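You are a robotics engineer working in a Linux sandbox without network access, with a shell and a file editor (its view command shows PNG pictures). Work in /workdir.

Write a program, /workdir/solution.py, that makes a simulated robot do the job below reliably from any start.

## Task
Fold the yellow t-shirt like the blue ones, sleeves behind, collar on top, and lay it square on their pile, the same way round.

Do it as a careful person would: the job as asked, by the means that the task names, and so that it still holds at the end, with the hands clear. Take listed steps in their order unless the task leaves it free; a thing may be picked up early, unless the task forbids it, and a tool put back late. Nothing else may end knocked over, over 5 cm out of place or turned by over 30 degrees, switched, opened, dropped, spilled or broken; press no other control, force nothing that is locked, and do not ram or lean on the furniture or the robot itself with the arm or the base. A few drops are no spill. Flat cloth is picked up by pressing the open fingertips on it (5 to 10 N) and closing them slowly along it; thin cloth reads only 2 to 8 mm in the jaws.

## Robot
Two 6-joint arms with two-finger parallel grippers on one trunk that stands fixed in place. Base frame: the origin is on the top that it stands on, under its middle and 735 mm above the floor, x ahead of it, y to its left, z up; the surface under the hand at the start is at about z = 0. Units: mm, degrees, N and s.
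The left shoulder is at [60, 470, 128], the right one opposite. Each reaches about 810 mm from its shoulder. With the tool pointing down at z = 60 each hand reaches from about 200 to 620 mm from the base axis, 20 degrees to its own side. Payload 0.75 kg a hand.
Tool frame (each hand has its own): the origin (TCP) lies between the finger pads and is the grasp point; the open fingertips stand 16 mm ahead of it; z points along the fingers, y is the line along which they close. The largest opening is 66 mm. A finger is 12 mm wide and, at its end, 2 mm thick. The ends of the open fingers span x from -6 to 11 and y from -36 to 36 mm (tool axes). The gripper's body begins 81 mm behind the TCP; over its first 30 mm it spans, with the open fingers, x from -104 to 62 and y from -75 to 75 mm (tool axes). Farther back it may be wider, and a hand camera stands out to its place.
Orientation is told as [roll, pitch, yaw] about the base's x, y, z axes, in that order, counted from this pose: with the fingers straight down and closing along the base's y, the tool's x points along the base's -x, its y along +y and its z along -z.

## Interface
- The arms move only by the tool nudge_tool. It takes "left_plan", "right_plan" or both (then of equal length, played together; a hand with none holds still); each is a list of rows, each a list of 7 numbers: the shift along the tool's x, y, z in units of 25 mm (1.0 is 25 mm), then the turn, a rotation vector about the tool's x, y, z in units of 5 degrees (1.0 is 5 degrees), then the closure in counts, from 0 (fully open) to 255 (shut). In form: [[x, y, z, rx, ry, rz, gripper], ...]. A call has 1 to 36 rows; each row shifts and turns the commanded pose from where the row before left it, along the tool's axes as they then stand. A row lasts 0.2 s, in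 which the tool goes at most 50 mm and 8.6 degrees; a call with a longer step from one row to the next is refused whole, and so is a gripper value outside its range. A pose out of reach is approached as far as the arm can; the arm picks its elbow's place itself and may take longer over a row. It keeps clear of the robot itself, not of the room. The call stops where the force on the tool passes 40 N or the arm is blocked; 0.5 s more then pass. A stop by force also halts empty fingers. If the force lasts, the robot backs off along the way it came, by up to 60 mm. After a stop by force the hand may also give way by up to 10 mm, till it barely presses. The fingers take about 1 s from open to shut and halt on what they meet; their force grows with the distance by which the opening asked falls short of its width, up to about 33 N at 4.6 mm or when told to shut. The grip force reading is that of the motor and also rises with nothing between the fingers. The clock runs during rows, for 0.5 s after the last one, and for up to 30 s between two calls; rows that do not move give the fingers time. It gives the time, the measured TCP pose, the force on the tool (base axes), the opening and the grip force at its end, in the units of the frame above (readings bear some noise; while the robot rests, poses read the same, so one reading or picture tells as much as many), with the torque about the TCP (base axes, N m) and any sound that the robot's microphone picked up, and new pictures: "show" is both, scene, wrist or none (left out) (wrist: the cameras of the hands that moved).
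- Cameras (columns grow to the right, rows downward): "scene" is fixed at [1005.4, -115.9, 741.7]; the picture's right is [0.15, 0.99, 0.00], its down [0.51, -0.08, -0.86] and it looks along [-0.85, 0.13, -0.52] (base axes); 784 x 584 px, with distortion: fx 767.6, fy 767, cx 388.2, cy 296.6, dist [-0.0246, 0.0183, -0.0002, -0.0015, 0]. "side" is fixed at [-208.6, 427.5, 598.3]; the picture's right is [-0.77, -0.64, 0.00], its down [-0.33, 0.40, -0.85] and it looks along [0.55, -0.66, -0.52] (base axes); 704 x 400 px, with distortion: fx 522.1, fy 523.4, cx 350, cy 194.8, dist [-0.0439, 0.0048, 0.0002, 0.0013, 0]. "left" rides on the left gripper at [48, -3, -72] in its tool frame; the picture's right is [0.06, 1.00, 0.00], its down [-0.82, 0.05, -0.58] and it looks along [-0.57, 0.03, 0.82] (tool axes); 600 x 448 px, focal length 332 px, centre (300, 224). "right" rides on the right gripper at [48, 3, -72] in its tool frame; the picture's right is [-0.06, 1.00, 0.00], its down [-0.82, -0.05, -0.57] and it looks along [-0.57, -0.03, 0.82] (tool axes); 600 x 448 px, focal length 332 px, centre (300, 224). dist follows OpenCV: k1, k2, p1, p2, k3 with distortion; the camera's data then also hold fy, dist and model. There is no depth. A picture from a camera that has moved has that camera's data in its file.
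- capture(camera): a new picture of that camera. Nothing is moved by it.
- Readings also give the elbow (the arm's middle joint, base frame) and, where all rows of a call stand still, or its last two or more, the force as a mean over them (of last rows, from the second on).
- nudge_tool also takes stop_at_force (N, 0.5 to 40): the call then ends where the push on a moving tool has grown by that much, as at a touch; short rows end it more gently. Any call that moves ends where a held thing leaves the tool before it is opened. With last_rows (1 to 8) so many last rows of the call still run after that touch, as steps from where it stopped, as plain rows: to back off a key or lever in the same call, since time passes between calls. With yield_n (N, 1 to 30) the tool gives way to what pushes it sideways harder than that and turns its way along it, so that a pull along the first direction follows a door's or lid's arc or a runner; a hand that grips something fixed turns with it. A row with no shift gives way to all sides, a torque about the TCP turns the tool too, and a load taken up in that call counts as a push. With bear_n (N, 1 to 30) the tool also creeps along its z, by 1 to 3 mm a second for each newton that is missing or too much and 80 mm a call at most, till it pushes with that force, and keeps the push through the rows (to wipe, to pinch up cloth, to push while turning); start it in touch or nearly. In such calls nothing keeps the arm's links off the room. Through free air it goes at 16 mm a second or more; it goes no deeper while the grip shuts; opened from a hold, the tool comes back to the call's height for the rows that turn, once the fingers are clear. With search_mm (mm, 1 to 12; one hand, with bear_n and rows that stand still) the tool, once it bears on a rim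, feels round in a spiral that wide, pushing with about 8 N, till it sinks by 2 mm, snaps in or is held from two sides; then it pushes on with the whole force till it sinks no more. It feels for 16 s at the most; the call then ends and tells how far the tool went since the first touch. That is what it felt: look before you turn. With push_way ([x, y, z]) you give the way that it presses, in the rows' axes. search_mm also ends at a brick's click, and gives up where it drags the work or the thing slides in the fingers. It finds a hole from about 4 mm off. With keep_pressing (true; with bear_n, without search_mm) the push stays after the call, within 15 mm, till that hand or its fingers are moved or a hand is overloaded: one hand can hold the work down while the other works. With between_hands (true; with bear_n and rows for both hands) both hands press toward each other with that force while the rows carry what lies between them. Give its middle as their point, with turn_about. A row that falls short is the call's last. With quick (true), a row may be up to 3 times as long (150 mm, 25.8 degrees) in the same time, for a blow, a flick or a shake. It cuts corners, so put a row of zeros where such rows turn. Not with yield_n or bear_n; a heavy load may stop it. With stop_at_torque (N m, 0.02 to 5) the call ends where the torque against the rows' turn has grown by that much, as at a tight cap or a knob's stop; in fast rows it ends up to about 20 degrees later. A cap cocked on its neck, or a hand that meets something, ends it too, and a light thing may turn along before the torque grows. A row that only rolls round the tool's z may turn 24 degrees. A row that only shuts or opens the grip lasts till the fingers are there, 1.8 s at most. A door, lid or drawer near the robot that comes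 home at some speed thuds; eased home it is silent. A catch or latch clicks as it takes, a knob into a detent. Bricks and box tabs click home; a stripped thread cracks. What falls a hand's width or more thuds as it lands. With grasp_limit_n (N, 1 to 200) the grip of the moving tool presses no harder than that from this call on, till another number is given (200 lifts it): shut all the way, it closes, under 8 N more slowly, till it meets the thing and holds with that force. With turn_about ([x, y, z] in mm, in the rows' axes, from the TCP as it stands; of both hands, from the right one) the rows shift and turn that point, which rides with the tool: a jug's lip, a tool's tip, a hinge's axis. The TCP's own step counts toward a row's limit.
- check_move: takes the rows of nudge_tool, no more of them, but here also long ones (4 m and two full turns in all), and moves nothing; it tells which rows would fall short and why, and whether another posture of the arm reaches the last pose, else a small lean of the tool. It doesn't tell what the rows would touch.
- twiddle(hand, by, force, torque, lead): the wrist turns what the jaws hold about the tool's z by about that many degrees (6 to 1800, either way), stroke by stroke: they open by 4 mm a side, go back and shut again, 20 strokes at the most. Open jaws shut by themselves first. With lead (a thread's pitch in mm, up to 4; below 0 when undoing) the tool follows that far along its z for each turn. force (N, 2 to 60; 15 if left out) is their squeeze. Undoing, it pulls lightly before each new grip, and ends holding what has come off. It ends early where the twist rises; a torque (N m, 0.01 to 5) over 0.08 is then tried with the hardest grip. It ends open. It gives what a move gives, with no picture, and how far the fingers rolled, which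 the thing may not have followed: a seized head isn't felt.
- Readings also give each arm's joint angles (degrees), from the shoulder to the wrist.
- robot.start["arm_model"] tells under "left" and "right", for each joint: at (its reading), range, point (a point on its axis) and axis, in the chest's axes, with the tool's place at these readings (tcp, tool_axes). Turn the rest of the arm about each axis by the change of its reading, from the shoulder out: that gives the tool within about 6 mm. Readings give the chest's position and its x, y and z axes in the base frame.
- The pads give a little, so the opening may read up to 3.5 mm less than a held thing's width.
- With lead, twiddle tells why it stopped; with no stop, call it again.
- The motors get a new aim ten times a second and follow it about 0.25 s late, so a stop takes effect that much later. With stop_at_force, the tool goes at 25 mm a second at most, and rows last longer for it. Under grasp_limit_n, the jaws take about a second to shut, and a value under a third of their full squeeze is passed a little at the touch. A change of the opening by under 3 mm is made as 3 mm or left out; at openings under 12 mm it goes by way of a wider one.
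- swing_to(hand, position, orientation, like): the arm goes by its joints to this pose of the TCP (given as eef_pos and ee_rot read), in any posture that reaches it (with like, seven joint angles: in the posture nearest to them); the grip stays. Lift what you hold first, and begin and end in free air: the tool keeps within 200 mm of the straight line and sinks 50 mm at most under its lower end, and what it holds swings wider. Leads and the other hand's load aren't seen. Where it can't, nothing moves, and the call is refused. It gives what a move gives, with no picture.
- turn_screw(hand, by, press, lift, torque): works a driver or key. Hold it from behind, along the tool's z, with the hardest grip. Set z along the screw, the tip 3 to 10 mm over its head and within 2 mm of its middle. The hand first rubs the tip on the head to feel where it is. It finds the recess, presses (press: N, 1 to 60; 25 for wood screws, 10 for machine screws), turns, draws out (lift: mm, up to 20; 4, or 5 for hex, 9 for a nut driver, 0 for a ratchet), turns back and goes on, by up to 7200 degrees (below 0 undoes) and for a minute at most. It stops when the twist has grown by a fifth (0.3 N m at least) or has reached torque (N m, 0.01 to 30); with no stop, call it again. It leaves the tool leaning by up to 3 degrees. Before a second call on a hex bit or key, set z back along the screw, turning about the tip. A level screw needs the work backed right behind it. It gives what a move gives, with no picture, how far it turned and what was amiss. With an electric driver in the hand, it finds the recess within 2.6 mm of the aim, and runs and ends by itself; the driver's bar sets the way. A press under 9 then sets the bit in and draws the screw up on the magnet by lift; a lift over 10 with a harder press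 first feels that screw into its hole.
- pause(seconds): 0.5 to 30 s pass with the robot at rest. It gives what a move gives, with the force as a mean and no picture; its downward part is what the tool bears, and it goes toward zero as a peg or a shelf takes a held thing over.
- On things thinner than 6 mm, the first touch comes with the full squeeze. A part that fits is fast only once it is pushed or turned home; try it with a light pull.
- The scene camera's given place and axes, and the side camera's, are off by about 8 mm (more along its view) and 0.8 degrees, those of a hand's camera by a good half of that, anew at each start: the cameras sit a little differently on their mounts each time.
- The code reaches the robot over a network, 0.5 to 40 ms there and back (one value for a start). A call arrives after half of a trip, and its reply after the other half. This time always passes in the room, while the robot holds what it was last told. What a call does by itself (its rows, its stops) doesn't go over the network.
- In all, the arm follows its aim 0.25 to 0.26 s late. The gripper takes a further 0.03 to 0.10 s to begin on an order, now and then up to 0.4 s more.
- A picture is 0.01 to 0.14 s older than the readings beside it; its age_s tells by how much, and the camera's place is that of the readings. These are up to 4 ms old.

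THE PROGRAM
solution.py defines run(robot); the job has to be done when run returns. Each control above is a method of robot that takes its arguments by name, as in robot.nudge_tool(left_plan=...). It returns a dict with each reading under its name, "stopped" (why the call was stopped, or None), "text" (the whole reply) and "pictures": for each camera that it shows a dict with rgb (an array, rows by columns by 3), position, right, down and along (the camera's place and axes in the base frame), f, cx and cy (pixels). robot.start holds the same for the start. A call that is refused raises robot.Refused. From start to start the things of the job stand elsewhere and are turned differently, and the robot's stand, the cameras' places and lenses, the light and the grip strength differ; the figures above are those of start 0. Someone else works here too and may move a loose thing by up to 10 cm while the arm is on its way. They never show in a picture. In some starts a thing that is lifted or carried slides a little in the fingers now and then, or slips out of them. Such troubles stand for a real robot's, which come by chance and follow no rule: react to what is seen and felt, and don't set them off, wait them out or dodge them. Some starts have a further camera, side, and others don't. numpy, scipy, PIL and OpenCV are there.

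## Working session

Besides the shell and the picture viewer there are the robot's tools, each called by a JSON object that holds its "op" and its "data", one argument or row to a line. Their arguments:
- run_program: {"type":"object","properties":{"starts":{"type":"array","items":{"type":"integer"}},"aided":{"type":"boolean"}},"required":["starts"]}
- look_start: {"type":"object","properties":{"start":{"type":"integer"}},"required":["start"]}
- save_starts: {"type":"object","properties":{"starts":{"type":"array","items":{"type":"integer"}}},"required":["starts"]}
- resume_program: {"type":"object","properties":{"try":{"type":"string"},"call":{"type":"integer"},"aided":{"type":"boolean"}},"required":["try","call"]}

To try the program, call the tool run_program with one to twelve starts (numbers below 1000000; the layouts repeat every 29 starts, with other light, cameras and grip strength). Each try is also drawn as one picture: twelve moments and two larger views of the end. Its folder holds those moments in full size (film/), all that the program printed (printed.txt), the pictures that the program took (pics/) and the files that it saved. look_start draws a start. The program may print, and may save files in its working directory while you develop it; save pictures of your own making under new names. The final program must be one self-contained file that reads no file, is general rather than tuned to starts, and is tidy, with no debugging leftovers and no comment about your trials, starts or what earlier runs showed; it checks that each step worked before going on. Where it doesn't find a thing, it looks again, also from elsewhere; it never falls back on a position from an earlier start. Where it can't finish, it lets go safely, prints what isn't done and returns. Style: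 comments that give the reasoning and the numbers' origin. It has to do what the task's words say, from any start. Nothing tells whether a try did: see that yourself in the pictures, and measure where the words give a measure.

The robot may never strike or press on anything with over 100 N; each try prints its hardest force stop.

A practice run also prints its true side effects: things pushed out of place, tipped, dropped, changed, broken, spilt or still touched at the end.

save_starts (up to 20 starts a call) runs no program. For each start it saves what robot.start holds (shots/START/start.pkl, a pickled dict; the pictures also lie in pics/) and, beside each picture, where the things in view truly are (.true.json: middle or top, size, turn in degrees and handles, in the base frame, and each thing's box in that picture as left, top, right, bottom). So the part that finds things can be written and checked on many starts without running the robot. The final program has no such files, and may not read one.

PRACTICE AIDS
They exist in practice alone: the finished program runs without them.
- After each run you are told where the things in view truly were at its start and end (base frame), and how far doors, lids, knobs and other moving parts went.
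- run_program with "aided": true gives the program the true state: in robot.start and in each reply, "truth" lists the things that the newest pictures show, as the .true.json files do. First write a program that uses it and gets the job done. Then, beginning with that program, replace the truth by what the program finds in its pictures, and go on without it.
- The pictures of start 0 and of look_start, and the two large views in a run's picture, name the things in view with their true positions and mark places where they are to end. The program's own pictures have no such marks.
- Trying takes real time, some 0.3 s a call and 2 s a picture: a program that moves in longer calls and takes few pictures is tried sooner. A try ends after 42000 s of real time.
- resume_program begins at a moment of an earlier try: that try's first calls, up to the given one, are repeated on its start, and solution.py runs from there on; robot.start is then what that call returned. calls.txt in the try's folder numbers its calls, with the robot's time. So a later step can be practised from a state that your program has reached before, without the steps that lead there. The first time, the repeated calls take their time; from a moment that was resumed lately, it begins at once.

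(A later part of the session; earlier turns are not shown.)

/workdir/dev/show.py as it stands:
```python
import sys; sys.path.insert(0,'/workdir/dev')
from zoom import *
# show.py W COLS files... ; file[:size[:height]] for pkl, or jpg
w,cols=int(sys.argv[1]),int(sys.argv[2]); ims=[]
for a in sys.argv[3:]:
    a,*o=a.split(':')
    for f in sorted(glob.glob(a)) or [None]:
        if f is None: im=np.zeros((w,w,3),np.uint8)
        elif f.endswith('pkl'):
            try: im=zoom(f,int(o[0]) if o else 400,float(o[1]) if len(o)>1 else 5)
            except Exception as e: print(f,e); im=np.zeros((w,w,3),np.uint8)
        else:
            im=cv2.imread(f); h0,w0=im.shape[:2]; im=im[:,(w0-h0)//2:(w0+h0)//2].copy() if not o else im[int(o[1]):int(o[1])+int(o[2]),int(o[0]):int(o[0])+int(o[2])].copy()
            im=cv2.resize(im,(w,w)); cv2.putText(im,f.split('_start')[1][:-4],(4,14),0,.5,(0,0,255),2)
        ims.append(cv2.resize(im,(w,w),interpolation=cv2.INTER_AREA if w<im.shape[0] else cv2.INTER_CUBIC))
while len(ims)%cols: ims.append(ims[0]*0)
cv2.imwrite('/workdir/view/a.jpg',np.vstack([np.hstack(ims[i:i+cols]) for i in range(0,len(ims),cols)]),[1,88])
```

View /workdir/view/a.jpg

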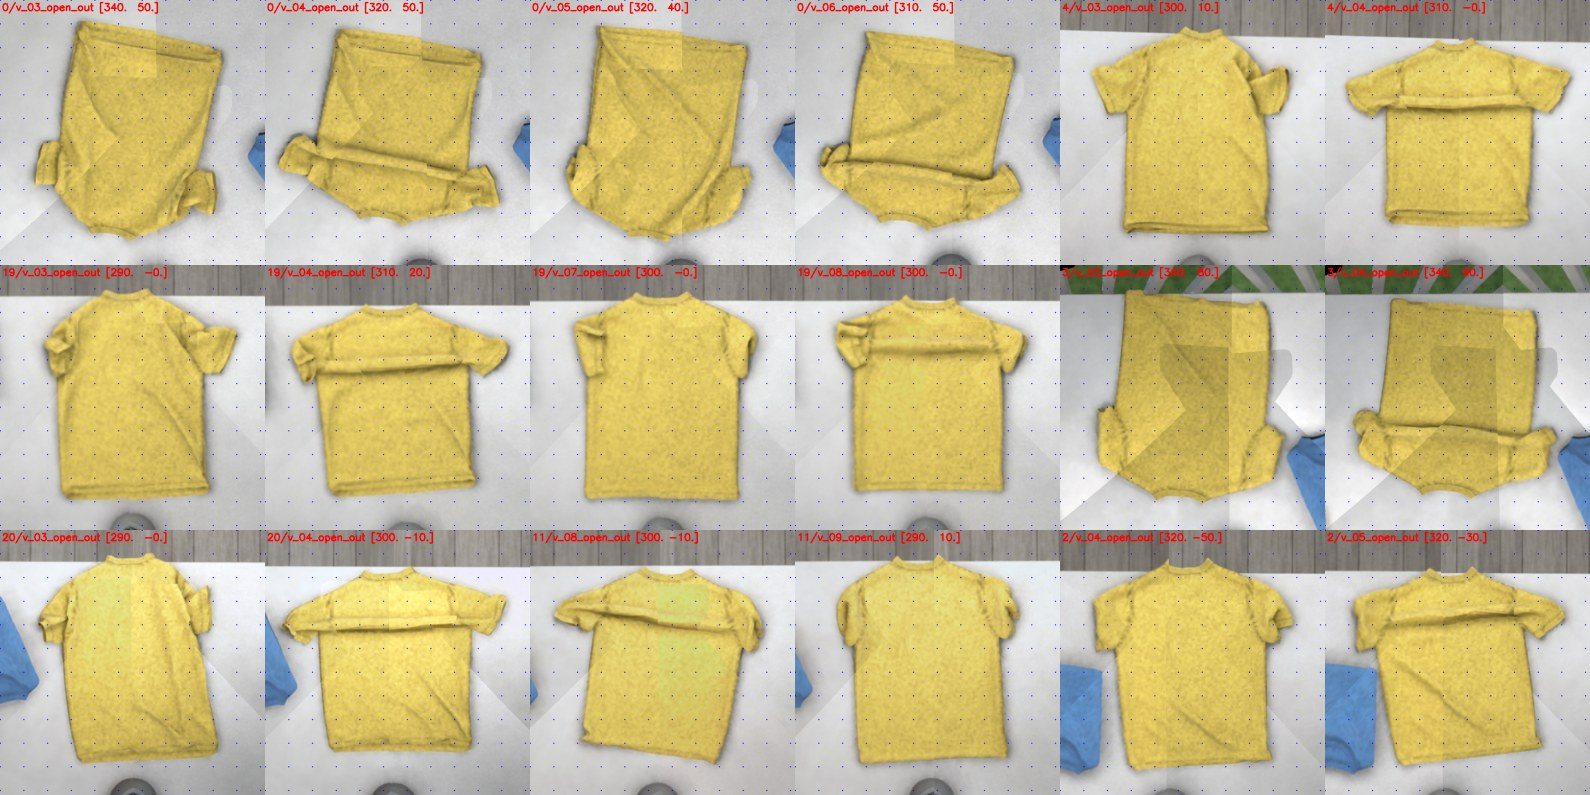

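```bash
cd /workdir && for s in 2 13 15; do echo == $s; grep -n -B2 -A1 -E "stopped|STOP|force on|blocked" runs/023_start$s/log.txt | grep -v "^--" | grep -vE "File|raise|Traceback" | cut -c1-250 | head -14; done; echo == 20; tail -22 runs/023_start20/log.txt | grep -vE "File|\^|~" | cut -c1-200 | head -12
```

```text
== 2
354-  c362 t=600.7 (+4.0 sim, 2 real) 11  l:[196, 374, 152] F[6, -2, 3] w65.9 
355-  c363 t=603.6 (+2.9 sim, 22 real) 12  l:[193, 366, 34] F[-13, 16, 24] w66.1 
356:  c364 t=604.5 (+0.9 sim, 19 real) 1  l:[196, 361, 34] F[5, -3, 2] w66.1 ['stopped in row 1 (left hand): the force on the tool passed its limit at 40 N (the readings are from after the stop); the commanded pose is now the mea']
357-  c365 t=605.4 (+0.9 sim, 11 real) 1  l:[196, 361, 33] F[3, -3, 10] w66.1 
358:  c366 t=609.8 (+4.4 sim, 49 real) 20  l:[180, 239, 20] F[-1, 0, 0] w65.9 ['stopped in row 20 (left hand): the force on the tool passed its limit at 55 N (the readings are from after the stop); the commanded pose is now the me']
359-TROUBLE Trouble('a hand could not follow its path') ['push', 'follow']
== 13
98-  c96 t=175.9 (+0.7 sim, 6 real) 1  l:[223, -96, 38] F[2, -9, 20] w33.6 r:[484, -75, 29] F[-10, -11, 0] w33.8 
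99-  c97 t=176.6 (+0.7 sim, 6 real) 1  l:[223, -96, 37] F[1, -6, 24] w34.0 r:[486, -74, 33] F[-11, -13, -1] w33.8 
100:  c98 t=177.8 (+1.2 sim, 9 real) 1  l:[224, -97, 39] F[2, -5, 7] w33.6 r:[489, -71, 28] F[1, 0, 0] w33.8 ['stopped in row 1 (left hand): the force on the tool passed its limit at 40 N (the readings are from after the stop); the commanded pose is 
101-PINCH r w33.8 tip[495. -73.   8.] tilt[-16.   0.] el61 l w33.6 tip[ 222. -105.   25.] tilt[-6.  9.] el46
113-  c109 t=195.9 (+1.1 sim, 2 real) 2  l:[481, -66, 39] F[-10, 15, 1] w38.6 r:[218, -103, 58] F[-2, 0, 13] w38.9 
114-  c110 t=196.8 (+0.9 sim, 7 real) 2  l:[486, -64, 25] F[0, 0, 4] w38.6 r:[217, -103, 45] F[-9, -17, 28] w39.9 
115:  c111 t=197.7 (+0.9 sim, 6 real) 1  l:[485, -61, 19] F[-4, 10, -1] w38.6 r:[218, -102, 48] F[0, -1, 10] w39.5 ['stopped in row 1 (right hand): the force on the tool passed its limit at 47 N (the readings are from after the stop); the commanded p
116-  c112 t=198.4 (+0.7 sim, 5 real) 1  l:[484, -63, 21] F[1, -3, -1] w38.6 r:[218, -101, 46] F[-5, -8, 22] w39.3 
117:  c113 t=199.5 (+1.1 sim, 8 real) 2  l:[484, -63, 16] F[-4, 7, -1] w38.6 r:[220, -100, 46] F[1, 4, 11] w39.3 ['stopped in row 2 (right hand): the force on the tool passed its limit at 46 N (the readings are from after the stop); the commanded pos
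118-PINCH l w38.6 tip[492. -74.  10.] tilt[-45.   0.] el45 r w39.3 tip[ 222. -101.   27.] tilt[-5.  1.] el107
== 15
132-  c125 t=244.4 (+1.5 sim, 18 real) 1  l:[124, -209, 18] F[1, 5, 2] w24.6 r:[378, -220, 19] F[1, -1, 12] w24.4 
133-  c126 t=245.6 (+1.2 sim, 12 real) 3  r:[375, -220, 106] F[0, 0, -6] w24.8 
134:  c127 t=249.5 (+3.9 sim, 16 real) 36  l:[200, -118, 171] F[-5, 16, -5] w65.8 r:[334, -163, 236] F[0, 0, 4] w66.0 ['stopped in row 17 (left hand): the force on the tool passed its limit at 40 N (the readings are from after the stop) (hand on the 
149-    ~~~~~~^^^^^^^^^^^^^^^^^^
152:<run_path>.Trouble: an arm was stopped on its way
153-
== 20
PLAN 130 {'left': array([  89., -144.]), 'right': array([ 363., -200.])}
  c422 t=789.4 (+9.1 sim, 5 real) 25  l:[100, -135, 116] F[-2, 11, 0] w65.9 r:[369, -197, 136] F[1, 0, 5] w65.9 
UNLIKE 0.0
UNLIKE 0.0
  c425 t=791.4 (+2.0 sim, 1 real) 5  l:[95, -146, 52] F[-1, 8, 1] w43.8 r:[365, -196, 53] F[2, 2, 4] w44.2 
  c426 t=792.3 (+0.9 sim, 3 real) 1  l:[96, -142, 22] F[3, -14, 1] w43.8 r:[364, -196, 31] F[-1, 0, 3] w44.2 
  c427 t=793.1 (+0.8 sim, 4 real) 1  l:[96, -140, 21] F[4, -25, -1] w43.8 r:[363, -197, 30] F[-9, -7, 1] w44.2 
  c428 t=793.9 (+0.8 sim, 6 real) 1  l:[97, -140, 24] F[1, -4, -6] w43.8 r:[366, -195, 33] F[-7, -6, 0] w44.2 
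  c429 t=794.6 (+0.7 sim, 5 real) 1  l:[98, -142, 25] F[0, 2, -2] w43.8 r:[368, -193, 28] F[1, 2, 4] w44.2 
  c430 t=795.6 (+1.0 sim, 6 real) 2 {'bear_n': 7.0} l:[99, -144, 26] F[1, -6, 0] w43.8 r:[369, -192, 21] F[2, 1, 4] w44.2 
  c431 t=797.7 (+2.1 sim, 18 real) 1 {'bear_n': 7.0} l:[94, -148, 21] F[-2, 16, 1] w0.0 r:[369, -187, 20] F[3, 4, 12] w3.2 
PINCH r w3.2 tip[ 367. -192.    0.] tilt[ 1. -2.] el104 l w0.0 tip[  86. -151.    6.] tilt[24. -8.] el39
```

```bash
cd /workdir && for s in 0 2 3 6 11 13 19; do echo -n "$s: "; grep "^MEASURE" runs/023_start$s/log.txt | head -1 | cut -c22-; echo -n "    "; grep "^TRUTH" runs/023_start$s/log.txt | head -1 | sed -E "s/TRUTH in pile frame //; s/'own_corners.*'neck'/neck/; s/[{}']//g; s/, centre.*top_z/ top/; s/, lies.*//"; done; python3 dev/show.py 320 5 $(for s in 0 2 3 6 11 13 19; do echo runs/023_start$s/v_laid.pkl:340:52; done)  $(for s in 0 2 13; do ls runs/023_start$s/v_*half.pkl | tail -1 | sed 's/$/:340:14/'; done)
```

```text
0:  off [  2. -19.] -2 core 197 206 box [-102. -126.] [112.  94.] fill 0.86
    corners: [[-85, 79, 50], [-101, -125, 49], [76, -107, 58], [111, 63, 49]], neck: [[-1, 80, 43]] top: 78.0
2:  off [ 4. -3.] 1 core 209 207 box [-117. -112.] [119. 113.] fill 0.83
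    corners: [[-86, -113, 66], [101, -103, 65], [118, 81, 52], [-115, 57, 47]], neck: [[13, 98, 43]] top: 79.0
3:  off [ 9. -6.] -2 core 171 212 box [ -82. -114.] [104. 112.] fill 0.88
    corners: [[-74, 95, 58], [-68, -112, 55], [82, -107, 71], [94, 92, 46]], neck: [[23, 98, 43]] top: 82.0
6:  off [-3. -4.] -2 core 174 218 box [-104. -120.] [106. 114.] fill 0.8
    corners: [[-97, 82, 39], [-75, -105, 71], [55, -112, 60], [98, 86, 56]], neck: [[-2, 106, 43]] top: 96.0
11:  off [3. 1.] -1 core 167 214 box [ -83. -110.] [ 94. 118.] fill 0.9
    corners: [[-76, -110, 65], [73, -102, 70], [89, 106, 51], [-79, 98, 48]], neck: [[-9, 104, 43]] top: 84.0
13:  off [ 2. -0.] -2 core 196 207 box [-103. -110.] [107. 114.] fill 0.88
    corners: [[-124, 49, 11], [-85, -104, 50], [90, -99, 48], [104, 90, 42]], neck: [[8, 105, 43]] top: 86.0
19:  off [ 7. -7.] -8 core 169 213 box [ -90. -117.] [107. 111.] fill 0.84
    corners: [[-74, -101, 64], [78, -104, 70], [105, 76, 41], [-60, 101, 49]], neck: [[14, 96, 43]] top: 85.0
```

View /workdir/view/a.jpg

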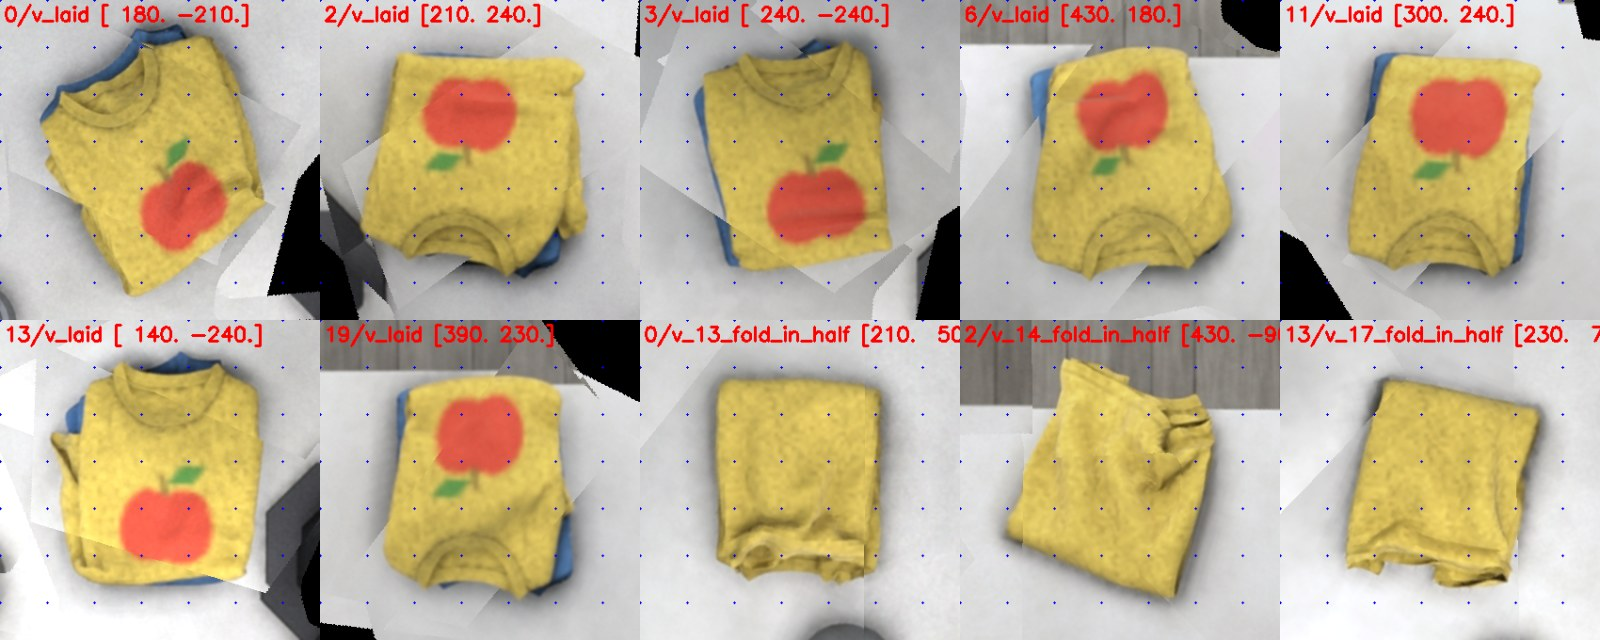

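```bash
cd /workdir && wc -l src/*.py dev/*.py && cat src/a_arm.py
```

```text
   328 src/a_arm.py
   264 src/b_see.py
   106 src/c_move.py
   271 src/d_grip.py
   266 src/e_spread.py
   118 src/f_fold.py
   142 src/g_pile.py
  1579 dev/_all.py
    42 dev/ba0.py
    21 dev/ba1.py
    50 dev/ba2.py
    14 dev/crop.py
    44 dev/design.py
    33 dev/design2.py
    22 dev/e1.py
    52 dev/e10.py
    38 dev/e11.py
    14 dev/e12.py
    18 dev/e13.py
    16 dev/e14.py
    18 dev/e2.py
    15 dev/e3.py
    17 dev/e4.py
    30 dev/e5.py
    46 dev/e6.py
    93 dev/e7.py
    30 dev/e8.py
    18 dev/e9.py
     5 dev/ed.py
    20 dev/fake.py
    84 dev/harness.py
    11 dev/lay.py
    95 dev/lib0.py
    17 dev/load.py
    15 dev/mont.py
    64 dev/nominal.py
    14 dev/sheet0.py
    17 dev/show.py
    17 dev/t1.py
    15 dev/t2.py
    27 dev/tab.py
    18 dev/zoom.py
  4124 total
import itertools

import cv2
import numpy as np
from scipy import ndimage
from scipy.optimize import least_squares
from scipy.spatial.transform import Rotation

HANDS = ("left", "right")
SIDE = {"left": 1, "right": -1}
OTHER = {"left": "right", "right": "left"}
UP = np.array([0.0, 0.0, 1.0])


# ---------------------------------------------------------------- geometry

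def unit(v):
    v = np.asarray(v, float)
    return v / max(np.linalg.norm(v), 1e-9)


def heading(degrees):
    return np.array([np.cos(np.radians(degrees)), np.sin(np.radians(degrees))])


def bearing(v):
    return np.degrees(np.arctan2(v[1], v[0]))


def across(v):
    """The level vector a quarter turn to the left of v."""
    return np.array([-v[1], v[0]])


def at(xy, z=0.0):
    return np.array([xy[0], xy[1], z], float)


def turn(axis, degrees):
    """Rotation matrices about an axis."""
    x, y, z = unit(axis)
    k = np.array([[0, -z, y], [z, 0, -x], [-y, x, 0]])
    a = np.radians(degrees)[..., None, None]
    return np.eye(3) + np.sin(a) * k + (1 - np.cos(a)) * (k @ k)


def turn_between(a, b):
    """Rotation vector (degrees, in a's axes) that takes the frame a to b."""
    return Rotation.from_matrix(a.T @ b).as_rotvec(degrees=True)


def blend(a, b, t):
    """The frame that lies the fraction t of the way from a to b."""
    return a @ Rotation.from_rotvec(turn_between(a, b) * t, degrees=True).as_matrix()


# -------------------------------------------------------------- kinematics
# Link lengths and joint ranges are those of robot.start["arm_model"].

UPPER_ARM, FOREARM, WRIST_TO_TCP = 306.0, 300.0, 199.7
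UPPER_ARM_CRANK = 11.22       # degrees that the elbow stands ahead of the upright at reading 0
TIP = 16.0                    # fingertips ahead of the TCP
X, Y, Z = np.eye(3)
FINGERS_DOWN = np.diag([-1.0, 1.0, -1.0])


def shoulder(hand):
    return np.array([60.0, 470.0 * SIDE[hand], 128.0])


def chain(hand, q):
    """Elbow, wrist, TCP and tool axes at the six joint angles q (or at many of them)."""
    s, q = SIDE[hand], np.moveaxis(q, -1, 0)
    swing = turn(Z, -s * q[0])
    fore = swing @ turn(Y, q[1] + q[2] - 90)
    elbow = shoulder(hand) + UPPER_ARM * (swing @ turn(Y, q[1] + UPPER_ARM_CRANK))[..., 2]
    wrist = elbow + FOREARM * fore[..., 0]
    g = fore @ turn(X, -s * q[3]) @ turn(Y, q[4]) @ turn(X, -s * q[5])
    return elbow, wrist, wrist + WRIST_TO_TCP * g[..., 0], g[..., ::-1] * [-1, 1, 1]


def forward(hand, q):
    return chain(hand, q)[2:]


def inverse(hand, p, axes):
    """Joint angles for tool poses, elbow up and wrist bent downward. A pose beyond the
    arm's length gives an elbow angle under its range, by a degree for each mm."""
    s = SIDE[hand]
    w = np.moveaxis(p - WRIST_TO_TCP * axes[..., 2] - shoulder(hand), -1, 0)
    out, dist = np.hypot(w[0], w[1]), np.linalg.norm(w, axis=0)
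    cosine = (UPPER_ARM ** 2 + dist ** 2 - FOREARM ** 2) / (2 * UPPER_ARM * dist)
    upper = np.arctan2(w[2], out) + np.arccos(np.clip(cosine, -1, 1))
    fore = np.degrees(np.arctan2(w[2] - UPPER_ARM * np.sin(upper), out - UPPER_ARM * np.cos(upper)))
    q1 = 90 - np.degrees(upper) - UPPER_ARM_CRANK
    q2 = 90 - q1 - fore - np.maximum(0.0, dist - UPPER_ARM - FOREARM)
    g = turn(Y, fore) @ turn(Z, -bearing(w)) @ (axes[..., ::-1] * [1, 1, -1])
    roll, bend, spin = np.degrees([np.arctan2(g[..., 1, 0], -g[..., 2, 0]), np.arccos(np.clip(g[..., 0, 0], -1, 1)),
                                   np.arctan2(g[..., 0, 1], g[..., 0, 2])])
    return np.stack([-s * bearing(w), q1, q2, -s * roll, bend, -s * spin], -1)


# The joint ranges that are used: the elbow to 22 degrees (10 mm short of straight), the
# forearm's roll to 110 (beyond, the hand is upside down), the wrist's bend down to 12
# (where its two rolls line up).
USABLE_RANGE = np.array([[-175, 175], [-104, 70], [22, 178], [-110, 110], [12, 126], [-175, 175]])


def slack(q):
    """Degrees to the nearest end of a joint's usable range."""
    return np.minimum(q - USABLE_RANGE[:, 0], USABLE_RANGE[:, 1] - q).min(-1)


# The hand as balls in the tool frame (x, y, z, radius): fingers, the rail that they run
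# on (75 mm to each side), the motor (to x = -104), the camera and the wrist.
HAND_BALLS = np.array([[0, 0, -5, 22], [0, 22, -45, 24], [0, -22, -45, 24], [0, 50, -98, 28],
                       [0, -50, -98, 28], [0, 0, -105, 40], [-68, 0, -105, 38], [52, 0, -85, 32],
                       [0, 0, -155, 42], [0, 0, -200, 45]], float)


def arm_balls(hand, q):
    """Balls (x, y, z, radius) that cover the moving arm: the hand's first, the upper arm's five last."""
    elbow, wrist, p, axes = chain(hand, q)
    centres = [p + axes @ ball[:3] for ball in HAND_BALLS]
    centres += [wrist + (elbow - wrist) * t for t in np.linspace(0.17, 1, 6)]
    centres += [elbow + (shoulder(hand) - elbow) * t for t in np.linspace(0.2, 1, 5)]
    centres = np.stack(centres, -2)
    radii = np.r_[HAND_BALLS[:, 3], [42] * 6, [45] * 5]
    return np.concatenate([centres, np.broadcast_to(radii[:, None], centres.shape[:-1] + (1,))], -1)


def gap(a, b):
    """Least distance of each set of balls in a from the one set b."""
    squares = (a[..., :3] ** 2).sum(-1)[..., None] + (b[:, :3] ** 2).sum(-1) - 2 * a[..., :3] @ b[:, :3].T
    return (np.sqrt(np.abs(squares)) - a[..., 3:] - b[:, 3]).min((-1, -2))


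# The trunk is a pole on a round foot; each arm stands on a plate.
POLE_FOOT, ARM_PLATE = 45.0, 110.0
POLE_BALLS = np.array([[0, 0, 20, 60]] + [[0, 0, z, 42] for z in range(60, 700, 35)] + [[20, 0, 740, 70]], float)
BASE_BALLS = np.array([[x, y, z, r] for y in (470, -470)
                       for x, z, r in ((60, -30, 158), (60, 110, 85), (-50, 60, 100))], float)
FIXED_BALLS = np.vstack([POLE_BALLS, BASE_BALLS])

# A hand camera's place and its axes (right, down, along) in the tool frame.
CAMERA_PLACE = {hand: np.array([48.0, -3.0 * SIDE[hand], -72.0]) for hand in HANDS}
CAMERA_AXES = {hand: Rotation.from_matrix(np.transpose(
    [[0.06 * s, 1, 0], [-0.82, 0.05 * s, -0.575], [-0.57, 0.03 * s, 0.82]])).as_matrix() for hand, s in SIDE.items()}


def camera_pose(hand, place, target, top):
    """The tool pose that puts the camera at a place, looking at a target, with the
    picture's top toward the compass bearing top."""
    along = unit(np.subtract(target, place))
    down = -unit(at(heading(top)) - along * (at(heading(top)) @ along))
    axes = np.c_[np.cross(down, along), down, along] @ CAMERA_AXES[hand].T
    return place - axes @ CAMERA_PLACE[hand], axes


class Trouble(Exception):
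    """A step did not work out; the caller lets go and looks again."""


class Arms:
    """Moves the hands by their true poses: the readings plus each joint's zero error."""

    def __init__(self, robot):
        self.robot = robot
        self.state = robot.start
        self.zero_error = {hand: np.zeros(6) for hand in HANDS}
        self.mount_error = {hand: np.zeros(6) for hand in HANDS}
        self.closure = {hand: 0 for hand in HANDS}

    def read_pose(self, hand):
        axes = Rotation.from_euler("xyz", self.state[hand + "_ee_rot"], degrees=True).as_matrix()
        return np.array(self.state[hand + "_eef_pos"], float), axes @ FINGERS_DOWN

    def joints(self, hand):
        return inverse(hand, *self.read_pose(hand)) + self.zero_error[hand]

    def pose(self, hand):
        return forward(hand, self.joints(hand))

    def width(self, hand):
        return self.state[hand + "_width"]

    def rows(self, hand, path, closure):
        """Rows that lead along a path of true joint angles. They start from the measured
        pose, so that sag and friction never add up from one call to the next."""
        p, axes = self.read_pose(hand)
        rows = []
        for q, count in zip(path, np.broadcast_to(closure, len(path))):
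            new_p, new_axes = forward(hand, q - self.zero_error[hand])
            step = np.r_[axes.T @ (new_p - p) / 25, turn_between(axes, new_axes) / 5]
            rows.append([float(v) for v in step] + [int(count)])
            p, axes = new_p, new_axes
        return rows

    def call(self, rows, **options):
        """Plays rows, 36 to a call. Tells whether they all ran."""
        for first in range(0, len(next(iter(rows.values()))), 36):
            plans = {hand + "_plan": plan[first:first + 36] for hand, plan in rows.items()}
            self.state = self.robot.nudge_tool(**plans, **options)
            for hand in rows:
                self.closure[hand] = plans[hand + "_plan"][-1][6]
            if self.state["stopped"] or "out of reach" in self.state["text"]:
                return False
        return True

    def met_something(self):
        """Whether the last call ended on a force or a blocked arm."""
        return any(word in (self.state["stopped"] or "") for word in ("force", "block"))

    def play(self, paths, closure=None, step=45.0, **options):
        """Moves hands together through lists of joint angles. Rows are put in between
        where a step would be longer than step mm or than a row's 8.6 degrees."""
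        paths = {hand: [self.joints(hand)] + list(path) for hand, path in paths.items()}
        fine = {hand: [] for hand in paths}
        for i in range(len(next(iter(paths.values()))) - 1):
            for parts in itertools.count(1):
                legs = {hand: np.linspace(path[i], path[i + 1], parts + 1) for hand, path in paths.items()}
                poses = [[forward(hand, q) for q in leg] for hand, leg in legs.items()]
                if all(np.linalg.norm(b[0] - a[0]) <= step and np.linalg.norm(turn_between(a[1], b[1])) <= 8.0
                       for leg in poses for a, b in zip(leg, leg[1:])):
                    break
            for hand, leg in legs.items():
                fine[hand].extend(leg[1:])
        closure = closure or {}
        return self.call({hand: self.rows(hand, path, closure.get(hand, self.closure[hand]))
                          for hand, path in fine.items()}, **options)

    def line(self, goals, step=40.0, **options):
        """Moves hands together on straight lines to tool poses."""
        now = {hand: self.pose(hand) for hand in goals}
        parts = int(max(max(np.linalg.norm(p - now[hand][0]) / step,
                            np.linalg.norm(turn_between(now[hand][1], axes)) / 7.5)
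                        for hand, (p, axes) in goals.items())) + 1
        return self.play({hand: [inverse(hand, now[hand][0] + (p - now[hand][0]) * t, blend(now[hand][1], axes, t))
                                 for t in np.linspace(0, 1, parts + 1)[1:]]
                          for hand, (p, axes) in goals.items()}, **options)

    def still(self, closures, count=1, **options):
        """Rows that stand still and only set the fingers."""
        return self.call({hand: [[0.0] * 6 + [int(c)] for c in np.broadcast_to(closure, count)]
                          for hand, closure in closures.items()}, **options)

    def shoot(self, hand):
        return View(self, hand, self.robot.capture(camera=hand)["pictures"][hand])


class View:
    """One picture of a hand camera, with the joint angles at which it was taken."""

    def __init__(self, arms, hand, picture):
        self.hand, self.rgb, self.f = hand, np.asarray(picture["rgb"]), picture["f"]
        self.centre = np.array([picture["cx"], picture["cy"]]) - 0.5
        self.read = {h: inverse(h, *arms.read_pose(h)) for h in HANDS}
        p, axes = forward(hand, self.read[hand])
        given = Rotation.from_matrix(np.transpose([picture[k] for k in ("right", "down", "along")])).as_matrix()
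        self.mount = axes.T @ (picture["position"] - p), axes.T @ given
        self.locate(arms.zero_error[hand], arms.mount_error[hand])

    def locate(self, zero_error, mount_error):
        p, axes = forward(self.hand, self.read[self.hand] + zero_error)
        self.place = p + axes @ (self.mount[0] + mount_error[:3])
        self.axes = axes @ self.mount[1] @ Rotation.from_rotvec(mount_error[3:], degrees=True).as_matrix()

    def pixels(self, points):
        local = (points - self.place) @ self.axes
        return local[..., :2] / np.maximum(local[..., 2:], 1.0) * self.f + self.centre

    def rays(self, pixels):
        """Unit rays in the camera's own axes."""
        rays = np.c_[(pixels - self.centre) / self.f, np.ones(len(pixels))]
        return rays / np.linalg.norm(rays, axis=1, keepdims=True)


# ------------------------------------------------------------- calibration

def match_views(views):
    """SIFT matches between all pairs of views: the two views' numbers and the two rays."""
    sift = cv2.SIFT_create(1500, contrastThreshold=0.012)
    found = []
    for view in views:
        # The arms move from view to view, so nothing on them or at their outline may count.
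        allowed = cv2.erode(view.clear.astype(np.uint8), np.ones((11, 11), np.uint8))
        points, looks = sift.detectAndCompute(cv2.cvtColor(view.rgb, cv2.COLOR_RGB2GRAY), allowed)
        found.append(None if len(points) < 10 else
                     (view.rays(np.array([k.pt for k in points])), np.sqrt(looks / looks.sum(1, keepdims=True))))
    matches = []
    for i, j in itertools.combinations([i for i, f in enumerate(found) if f], 2):
        alike = found[i][1] @ found[j][1].T
        best = alike.argmax(1)
        second, first = np.sqrt(np.maximum(2 - 2 * np.partition(alike, -2, axis=1)[:, -2:], 0)).T
        good = np.flatnonzero((first < 0.75 * second) & (alike.argmax(0)[best] == np.arange(len(best))))
        # At most 60 a pair, so that two nearly equal views do not outvote the rest.
        good = good[np.argsort((first / (second + 1e-9))[good])[:60]]
        matches += [(i, j, found[i][0][k], found[j][0][best[k]]) for k in good]
    return [np.array(column) for column in zip(*matches)]


def calibrate(arms, views):
    """Finds the joints' zero errors and the cameras' mounting errors: with the right ones,
    the two rays to a thing seen in two views meet. Returns the share of matches that do."""
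    first, second, rays_a, rays_b = match_views(views)

    def misses(x):
        for view in views:
            view.locate(*x.reshape(2, 2, 6)[HANDS.index(view.hand)])
        places, axes = np.array([v.place for v in views]), np.array([v.axes for v in views])
        a, b = np.einsum("nij,nj->ni", axes[first], rays_a), np.einsum("nij,nj->ni", axes[second], rays_b)
        base = places[second] - places[first]
        na, nb = np.cross(base, a), np.cross(base, b)
        return views[0].f * (na * b).sum(1) / np.sqrt((na ** 2).sum(1) + (nb ** 2).sum(1) + 1e-6)

    # Expected sizes: the tool is said to be off by some mm and 2 to 6 degrees, which leaves
    # little to the big joints; a camera's mount by some 4 mm and half a degree.
    spread = np.tile([1.0, 0.6, 0.6, 2, 2, 2, 3, 3, 3, 0.4, 0.4, 0.4], 2)
    x = np.zeros(24)
    for tolerance in np.repeat([20, 8, 3, 1.5], 4):      # pixels; false matches drop out as it narrows
        miss = misses(x)
        slope = np.stack([(misses(x + 1e-3 * e) - miss) / 1e-3 for e in np.eye(24)], 1)
        # Matches of one view share its joints' play, so they count as if good to 3 pixels only.
        weighted = slope.T / (1 + (miss / tolerance) ** 2) ** 2 / 3.0 ** 2
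        x -= np.linalg.solve(weighted @ slope + np.diag(spread ** -2.0), weighted @ miss + x / spread ** 2)
    for hand, (zero_error, mount_error) in zip(HANDS, x.reshape(2, 2, 6)):
        arms.zero_error[hand], arms.mount_error[hand] = zero_error, mount_error
    return np.mean(np.abs(misses(x)) < 1.5)
```

```bash
cd /workdir && cat src/b_see.py
```

```text
# ------------------------------------------------------------------ seeing
# Everything is read from a top view of the table that is put together from hand pictures.

CELL = 2.0                                   # mm a cell of the top view
MAP_X, MAP_Y = np.arange(-220, 780, CELL), np.arange(-780, 780, CELL)
MAP_POINTS = np.stack(np.broadcast_arrays(MAP_X[:, None], MAP_Y[None, :]), -1)


def cells(xy):
    """(column, row) in the top view, as OpenCV counts them."""
    xy = np.asarray(xy, float)
    return np.stack([xy[..., 1] - MAP_Y[0], xy[..., 0] - MAP_X[0]], -1) / CELL


def places(cell):
    cell = np.asarray(cell, float)
    return np.stack([cell[..., 1] * CELL + MAP_X[0], cell[..., 0] * CELL + MAP_Y[0]], -1)


def sample(grid, xy):
    """The top view's values at places on the table."""
    c = np.rint(cells(xy)).astype(int)
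    return grid[np.clip(c[..., 1], 0, grid.shape[0] - 1), np.clip(c[..., 0], 0, grid.shape[1] - 1)]


def disc(radius):
    size = 2 * int(radius) + 1
    return cv2.getStructuringElement(cv2.MORPH_ELLIPSE, (size, size))


def largest_patch(mask):
    count, labels, stats, _ = cv2.connectedComponentsWithStats(mask.astype(np.uint8))
    return labels == 1 + np.argmax(stats[1:, cv2.CC_STAT_AREA]) if count > 1 else np.zeros(mask.shape, bool)


def own_fingers(views):
    """The pixels that a camera's own open fingers hide: those that stay dark in all views."""
    light = np.percentile([v.rgb.max(2) for v in views], 85, axis=0)
    dark = cv2.morphologyEx((light < 0.55 * np.median(light[:100])).astype(np.uint8), cv2.MORPH_OPEN, disc(3))
    mask = np.zeros_like(dark)
    middle = dark.shape[1] // 2
    for half in (np.s_[:, :middle], np.s_[:, middle:]):
        finger = np.zeros_like(dark)
        finger[half] = largest_patch(dark[half])
        if finger.any():
            cv2.fillConvexPoly(mask, cv2.convexHull(cv2.findNonZero(finger)), 1)
    return cv2.dilate(mask, disc(5)) > 0


def mark_clear(arms, view, fingers):
    """Notes on the view which pixels no part of the robot can hide."""
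    other = OTHER[view.hand]
    hidden = fingers.astype(np.uint8)
    for *centre, radius in arm_balls(other, view.read[other] + arms.zero_error[other]):
        depth = (centre - view.place) @ view.axes[:, 2]
        distance = np.linalg.norm(centre - view.place)
        if depth > 0.4 * distance:       # else it is far outside the picture
            cv2.circle(hidden, tuple(np.int32(view.pixels(np.array(centre)))),
                       int((radius + 12) * view.f * distance / depth ** 2), 1, -1)
    view.clear = hidden == 0


def mark_colours(view):
    """Notes on the view its colours as shares of the table's white, which takes out the
    colour cast, and which pixels show what. In such shares of red, green and blue the
    shirt is 1 : 0.88 : 0.44, its print 1 : 0.41 : 0.32 and the pile 0.5 : 0.73 : 1."""
    rgb = cv2.GaussianBlur(view.rgb.astype(np.float32), (0, 0), 0.6)
    low, high = rgb.min(2), rgb.max(2)
    pale = view.clear & (low > 0.68 * high)
    pale &= high >= np.percentile(high[pale], 50) if pale.any() else False
    view.colour = rgb / (np.median(rgb[pale], axis=0) if pale.any() else np.float32(200))
    r, g, b = np.moveaxis(view.colour, -1, 0) + 0.02
    view.printed = (r > 1.6 * g) & (r > 0.25)
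    warm = view.printed | (r > 0.97 * g) & (b < 0.72 * r) & (g > 1.25 * b) & (r > 0.12)
    # Other colours of the print and dark creases count where the shirt surrounds them.
    view.shirt = warm | ndimage.binary_fill_holes(warm) & ((b < 0.8 * g) | (b < 0.25))
    view.blue = (b > 1.35 * r) & (b > 1.12 * g)
    view.cloth = view.shirt | view.blue


def project(view, image, height, points=MAP_POINTS):
    """An image of the view laid on the level plane at this height, and how well each cell
    is seen: 0 where hidden, and the more, the nearer and the more from above."""
    points = np.dstack([points, np.full(points.shape[:2], height)])
    pixels = view.pixels(points).astype(np.float32)
    seen = cv2.remap(view.clear.astype(np.float32), pixels, None, cv2.INTER_LINEAR) > 0.99
    distance = np.linalg.norm(points - view.place, axis=2)
    quality = seen * (view.place[2] - height) / distance * (500.0 / distance) ** 2
    return cv2.remap(image.astype(np.float32), pixels, None, cv2.INTER_LINEAR), quality.astype(np.float32)


def top_view(views, height=2.0):
    """The colours of each cell from the view that sees it best, and whether any does."""
    colour = np.zeros(MAP_POINTS.shape[:2] + (3,), np.float32)
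    best = np.zeros(MAP_POINTS.shape[:2], np.float32)
    for view in views:
        laid, quality = project(view, view.colour, height)
        colour[quality > best] = laid[quality > best]
        best = np.maximum(best, quality)
    return colour, best > 0


def footprint(views, kind, height):
    """The cells that the shirt or the blue pile fills at this height. One picture shows a
    tall thing stretched away from the camera, so a cell counts only if no view sees past it."""
    found = np.zeros(MAP_POINTS.shape[:2], bool)
    bare = found.copy()
    for view in views:
        laid, quality = project(view, np.dstack([getattr(view, kind), view.cloth]), height)
        found |= (quality > 0) & (laid[..., 0] > 0.5)
        bare |= (quality > 0) & (laid[..., 1] < 0.5)
    return largest_patch(cv2.morphologyEx(np.uint8(found & ~bare), cv2.MORPH_OPEN, disc(2)))


def area(mask):
    return mask.sum() * CELL ** 2


def signed_distance(mask):
    """Distance to a patch's edge, below zero inside it."""
    return (ndimage.distance_transform_edt(~mask) - ndimage.distance_transform_edt(mask)) * CELL


def rim(mask, spacing=3.0):
    """A patch's outline as evenly spaced places, counter-clockwise seen from above."""
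    points = places(max(cv2.findContours(np.uint8(mask), cv2.RETR_EXTERNAL, cv2.CHAIN_APPROX_NONE)[0], key=len)[:, 0])
    points = ndimage.gaussian_filter1d(points, 1.0, axis=0, mode="wrap")
    ring = np.vstack([points, points[:1]])
    along = np.r_[0, np.cumsum(np.linalg.norm(np.diff(ring, axis=0), axis=1))]
    return np.stack([np.interp(np.arange(0, along[-1], spacing), along, ring[:, k]) for k in (0, 1)], 1)


class Frame:
    """A garment's own axes on the table: u across it, v toward its collar."""

    def __init__(self, origin, forward):
        self.origin, self.v = np.asarray(origin, float), unit(forward)
        self.u = -across(self.v)

    def place(self, uv):
        return self.origin + np.asarray(uv, float) @ np.array([self.u, self.v])

    def local(self, xy):
        return (np.asarray(xy, float) - self.origin) @ np.array([self.u, self.v]).T

    def grid(self, width, length, spacing=CELL):
        """Places that cover a rectangle about the origin: rows along v, columns along u."""
        u, v = (np.arange(-size / 2, size / 2 + 1e-6, spacing) for size in (width, length))
        return self.place(np.stack(np.broadcast_arrays(u[None, :], v[:, None]), -1))


class Block:
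    """A roughly rectangular patch: its frame (v near forward), the width and length of its core,
    and how far it reaches to -u, -v, +u and +v."""

    def __init__(self, mask, forward=None):
        outline, inner = rim(mask), MAP_POINTS[mask]
        # Four times their angle is the same for all edges of a rectangle; odd bits cancel out.
        edges = np.radians(bearing((np.roll(outline, -12, axis=0) - outline).T))
        angle = np.angle(np.exp(4j * edges).sum()) / 4
        for _ in range(3):
            off = np.angle(np.exp(4j * (edges - angle))) / 4
            angle += np.average(off, weights=np.exp(-(off / 0.17) ** 2))
        ways = heading(np.degrees(angle) + np.arange(0, 360, 90)).T
        frame = Frame((0, 0), ways[np.argmax(np.std(inner @ ways.T, axis=0) if forward is None else ways @ forward)])
        core = []
        for along in frame.local(inner).T:
            # The core is where the patch is at least half as broad as it mostly is.
            counts, marks = np.histogram(along, np.arange(along.min() - 4, along.max() + 5, 1.0))
            counts = ndimage.gaussian_filter1d(counts.astype(float), 2.0)
            core.append(marks[np.flatnonzero(counts > np.percentile(counts, 70) / 2)[[0, -1]]] + 0.5)
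        self.frame = Frame(frame.place(np.mean(core, axis=1)), frame.v)
        self.width, self.length = np.ptp(core, axis=1)
        self.outline = self.frame.local(outline)
        self.reach = np.r_[-self.outline.min(0), self.outline.max(0)]
        self.fill = area(mask) / np.ptp(self.outline, axis=0).prod()

    def corner(self, side, end):
        return self.outline[np.argmax(self.outline @ [side, 1.2 * end])]


def fine_detail(image):
    """Light and dark lines some 3 to 8 cells wide, as shares of the brightness around them."""
    return cv2.GaussianBlur(image, (0, 0), 1.0) / (cv2.GaussianBlur(image, (0, 0), 4.0) + 0.02) - 1


def surface_height(views, points, heights):
    """The height at which the views, laid on these places, agree best on the weave and seams."""
    scores = []
    for height in heights:
        total, weight, own = 0.0, 0.0, 0.0
        for view in views:
            laid, quality = project(view, view.colour.sum(2), height, points)
            quality = cv2.erode(quality, disc(6))
            detail = np.tanh(fine_detail(laid) / 0.02) * quality
            total, own, weight = total + detail, own + detail ** 2, weight + quality
        scores.append((total ** 2 - own).sum() / ((weight ** 2).sum() + 1e-9))
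    return heights[np.argmax(ndimage.gaussian_filter1d(scores, 1.0))]


class Pile:
    """The blue pile's top: its frame, width, length and height."""

    def __init__(self, views):
        self.height = 30.0
        top = self.find(views)
        self.height = surface_height(views, top.frame.grid(top.width - 45, top.length - 45), np.arange(22.0, 100, 3))
        top = self.find(views)
        # The collar's rib and seams are the only lines on the top, so they tell its end.
        brightness = top_view(views, self.height)[0].sum(2)
        lines = fine_detail(sample(brightness, top.frame.grid(0.55 * top.width, top.length - 36))) ** 2
        third = len(lines) // 3
        self.frame = Frame(top.frame.origin, top.frame.v * np.sign(lines[-third:].mean() - lines[:third].mean()))
        # Below the top, the rounded edges bulge some 5 mm farther out.
        self.width, self.length = top.reach[:2] + top.reach[2:] + 10

    def find(self, views, forward=None, kind="blue"):
        """Finds where it stands now, with its collar about toward forward."""
        mask = footprint(views, kind, self.height)
        if area(mask) < 100 ** 2:
            raise Trouble("the blue pile is not in view")
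        top = Block(mask, forward)
        self.mask, self.frame = mask, top.frame
        return top

    def balls(self):
        tops = self.frame.grid(self.width - 50, self.length - 60, spacing=(self.width - 50) / 4).reshape(-1, 2)
        return np.c_[tops, np.full(len(tops), self.height - 22), np.full(len(tops), 28)]


def table_limits(views):
    """The table's least and greatest x and y: where its pale top falls off along a whole line."""
    colour, seen = top_view(views, 0.0)
    cloth = (colour.max(2) > 0.4) & ((colour[..., 2] > 1.2 * colour[..., 0]) | (colour[..., 0] > 1.5 * colour[..., 2]))
    pale = np.where(cv2.dilate(np.uint8(cloth), disc(4)), np.nan, colour.min(2) * seen)
    limits = np.zeros((2, 2))
    # The robot stands on the table, so the edges lie beyond the pole's foot and the arms' plates.
    for axis, (strip, along, inner) in enumerate([(pale[:, np.abs(MAP_Y) < 300], MAP_X, (-40, 300)),
                                                  (pale[MAP_X > 200].T, MAP_Y, (-550, 550))]):
        for end, outward in enumerate((-1, 1)):
            drop = np.nansum(np.clip(outward * (strip[:-4] - strip[4:]), 0, 0.25), axis=1)
            limits[end, axis] = along[2 + np.argmax(drop * (outward * (along[2:-2] - inner[end]) > 0))]
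    return limits


def free_room(xy):
    """How far places lie from the pole's foot and the arms' plates."""
    fixed = [((0, 0), POLE_FOOT)] + [(shoulder(hand)[:2], ARM_PLATE) for hand in HANDS]
    return np.min([np.linalg.norm(xy - np.array(centre), axis=-1) - radius for centre, radius in fixed], axis=0)


class Table:
    """What the hands and the cloth have to keep clear of."""

    def __init__(self, limits, pile, pushing=False):
        self.limits, self.pile = limits, pile
        self.balls = FIXED_BALLS if pushing else np.vstack([FIXED_BALLS, pile.balls()])
        self.room = np.minimum(free_room(MAP_POINTS), signed_distance(pile.mask) - 6)

    def inside(self, xy):
        """How far places lie inside the table's edges."""
        return np.minimum(xy - self.limits[0], self.limits[1] - xy).min(-1)
```

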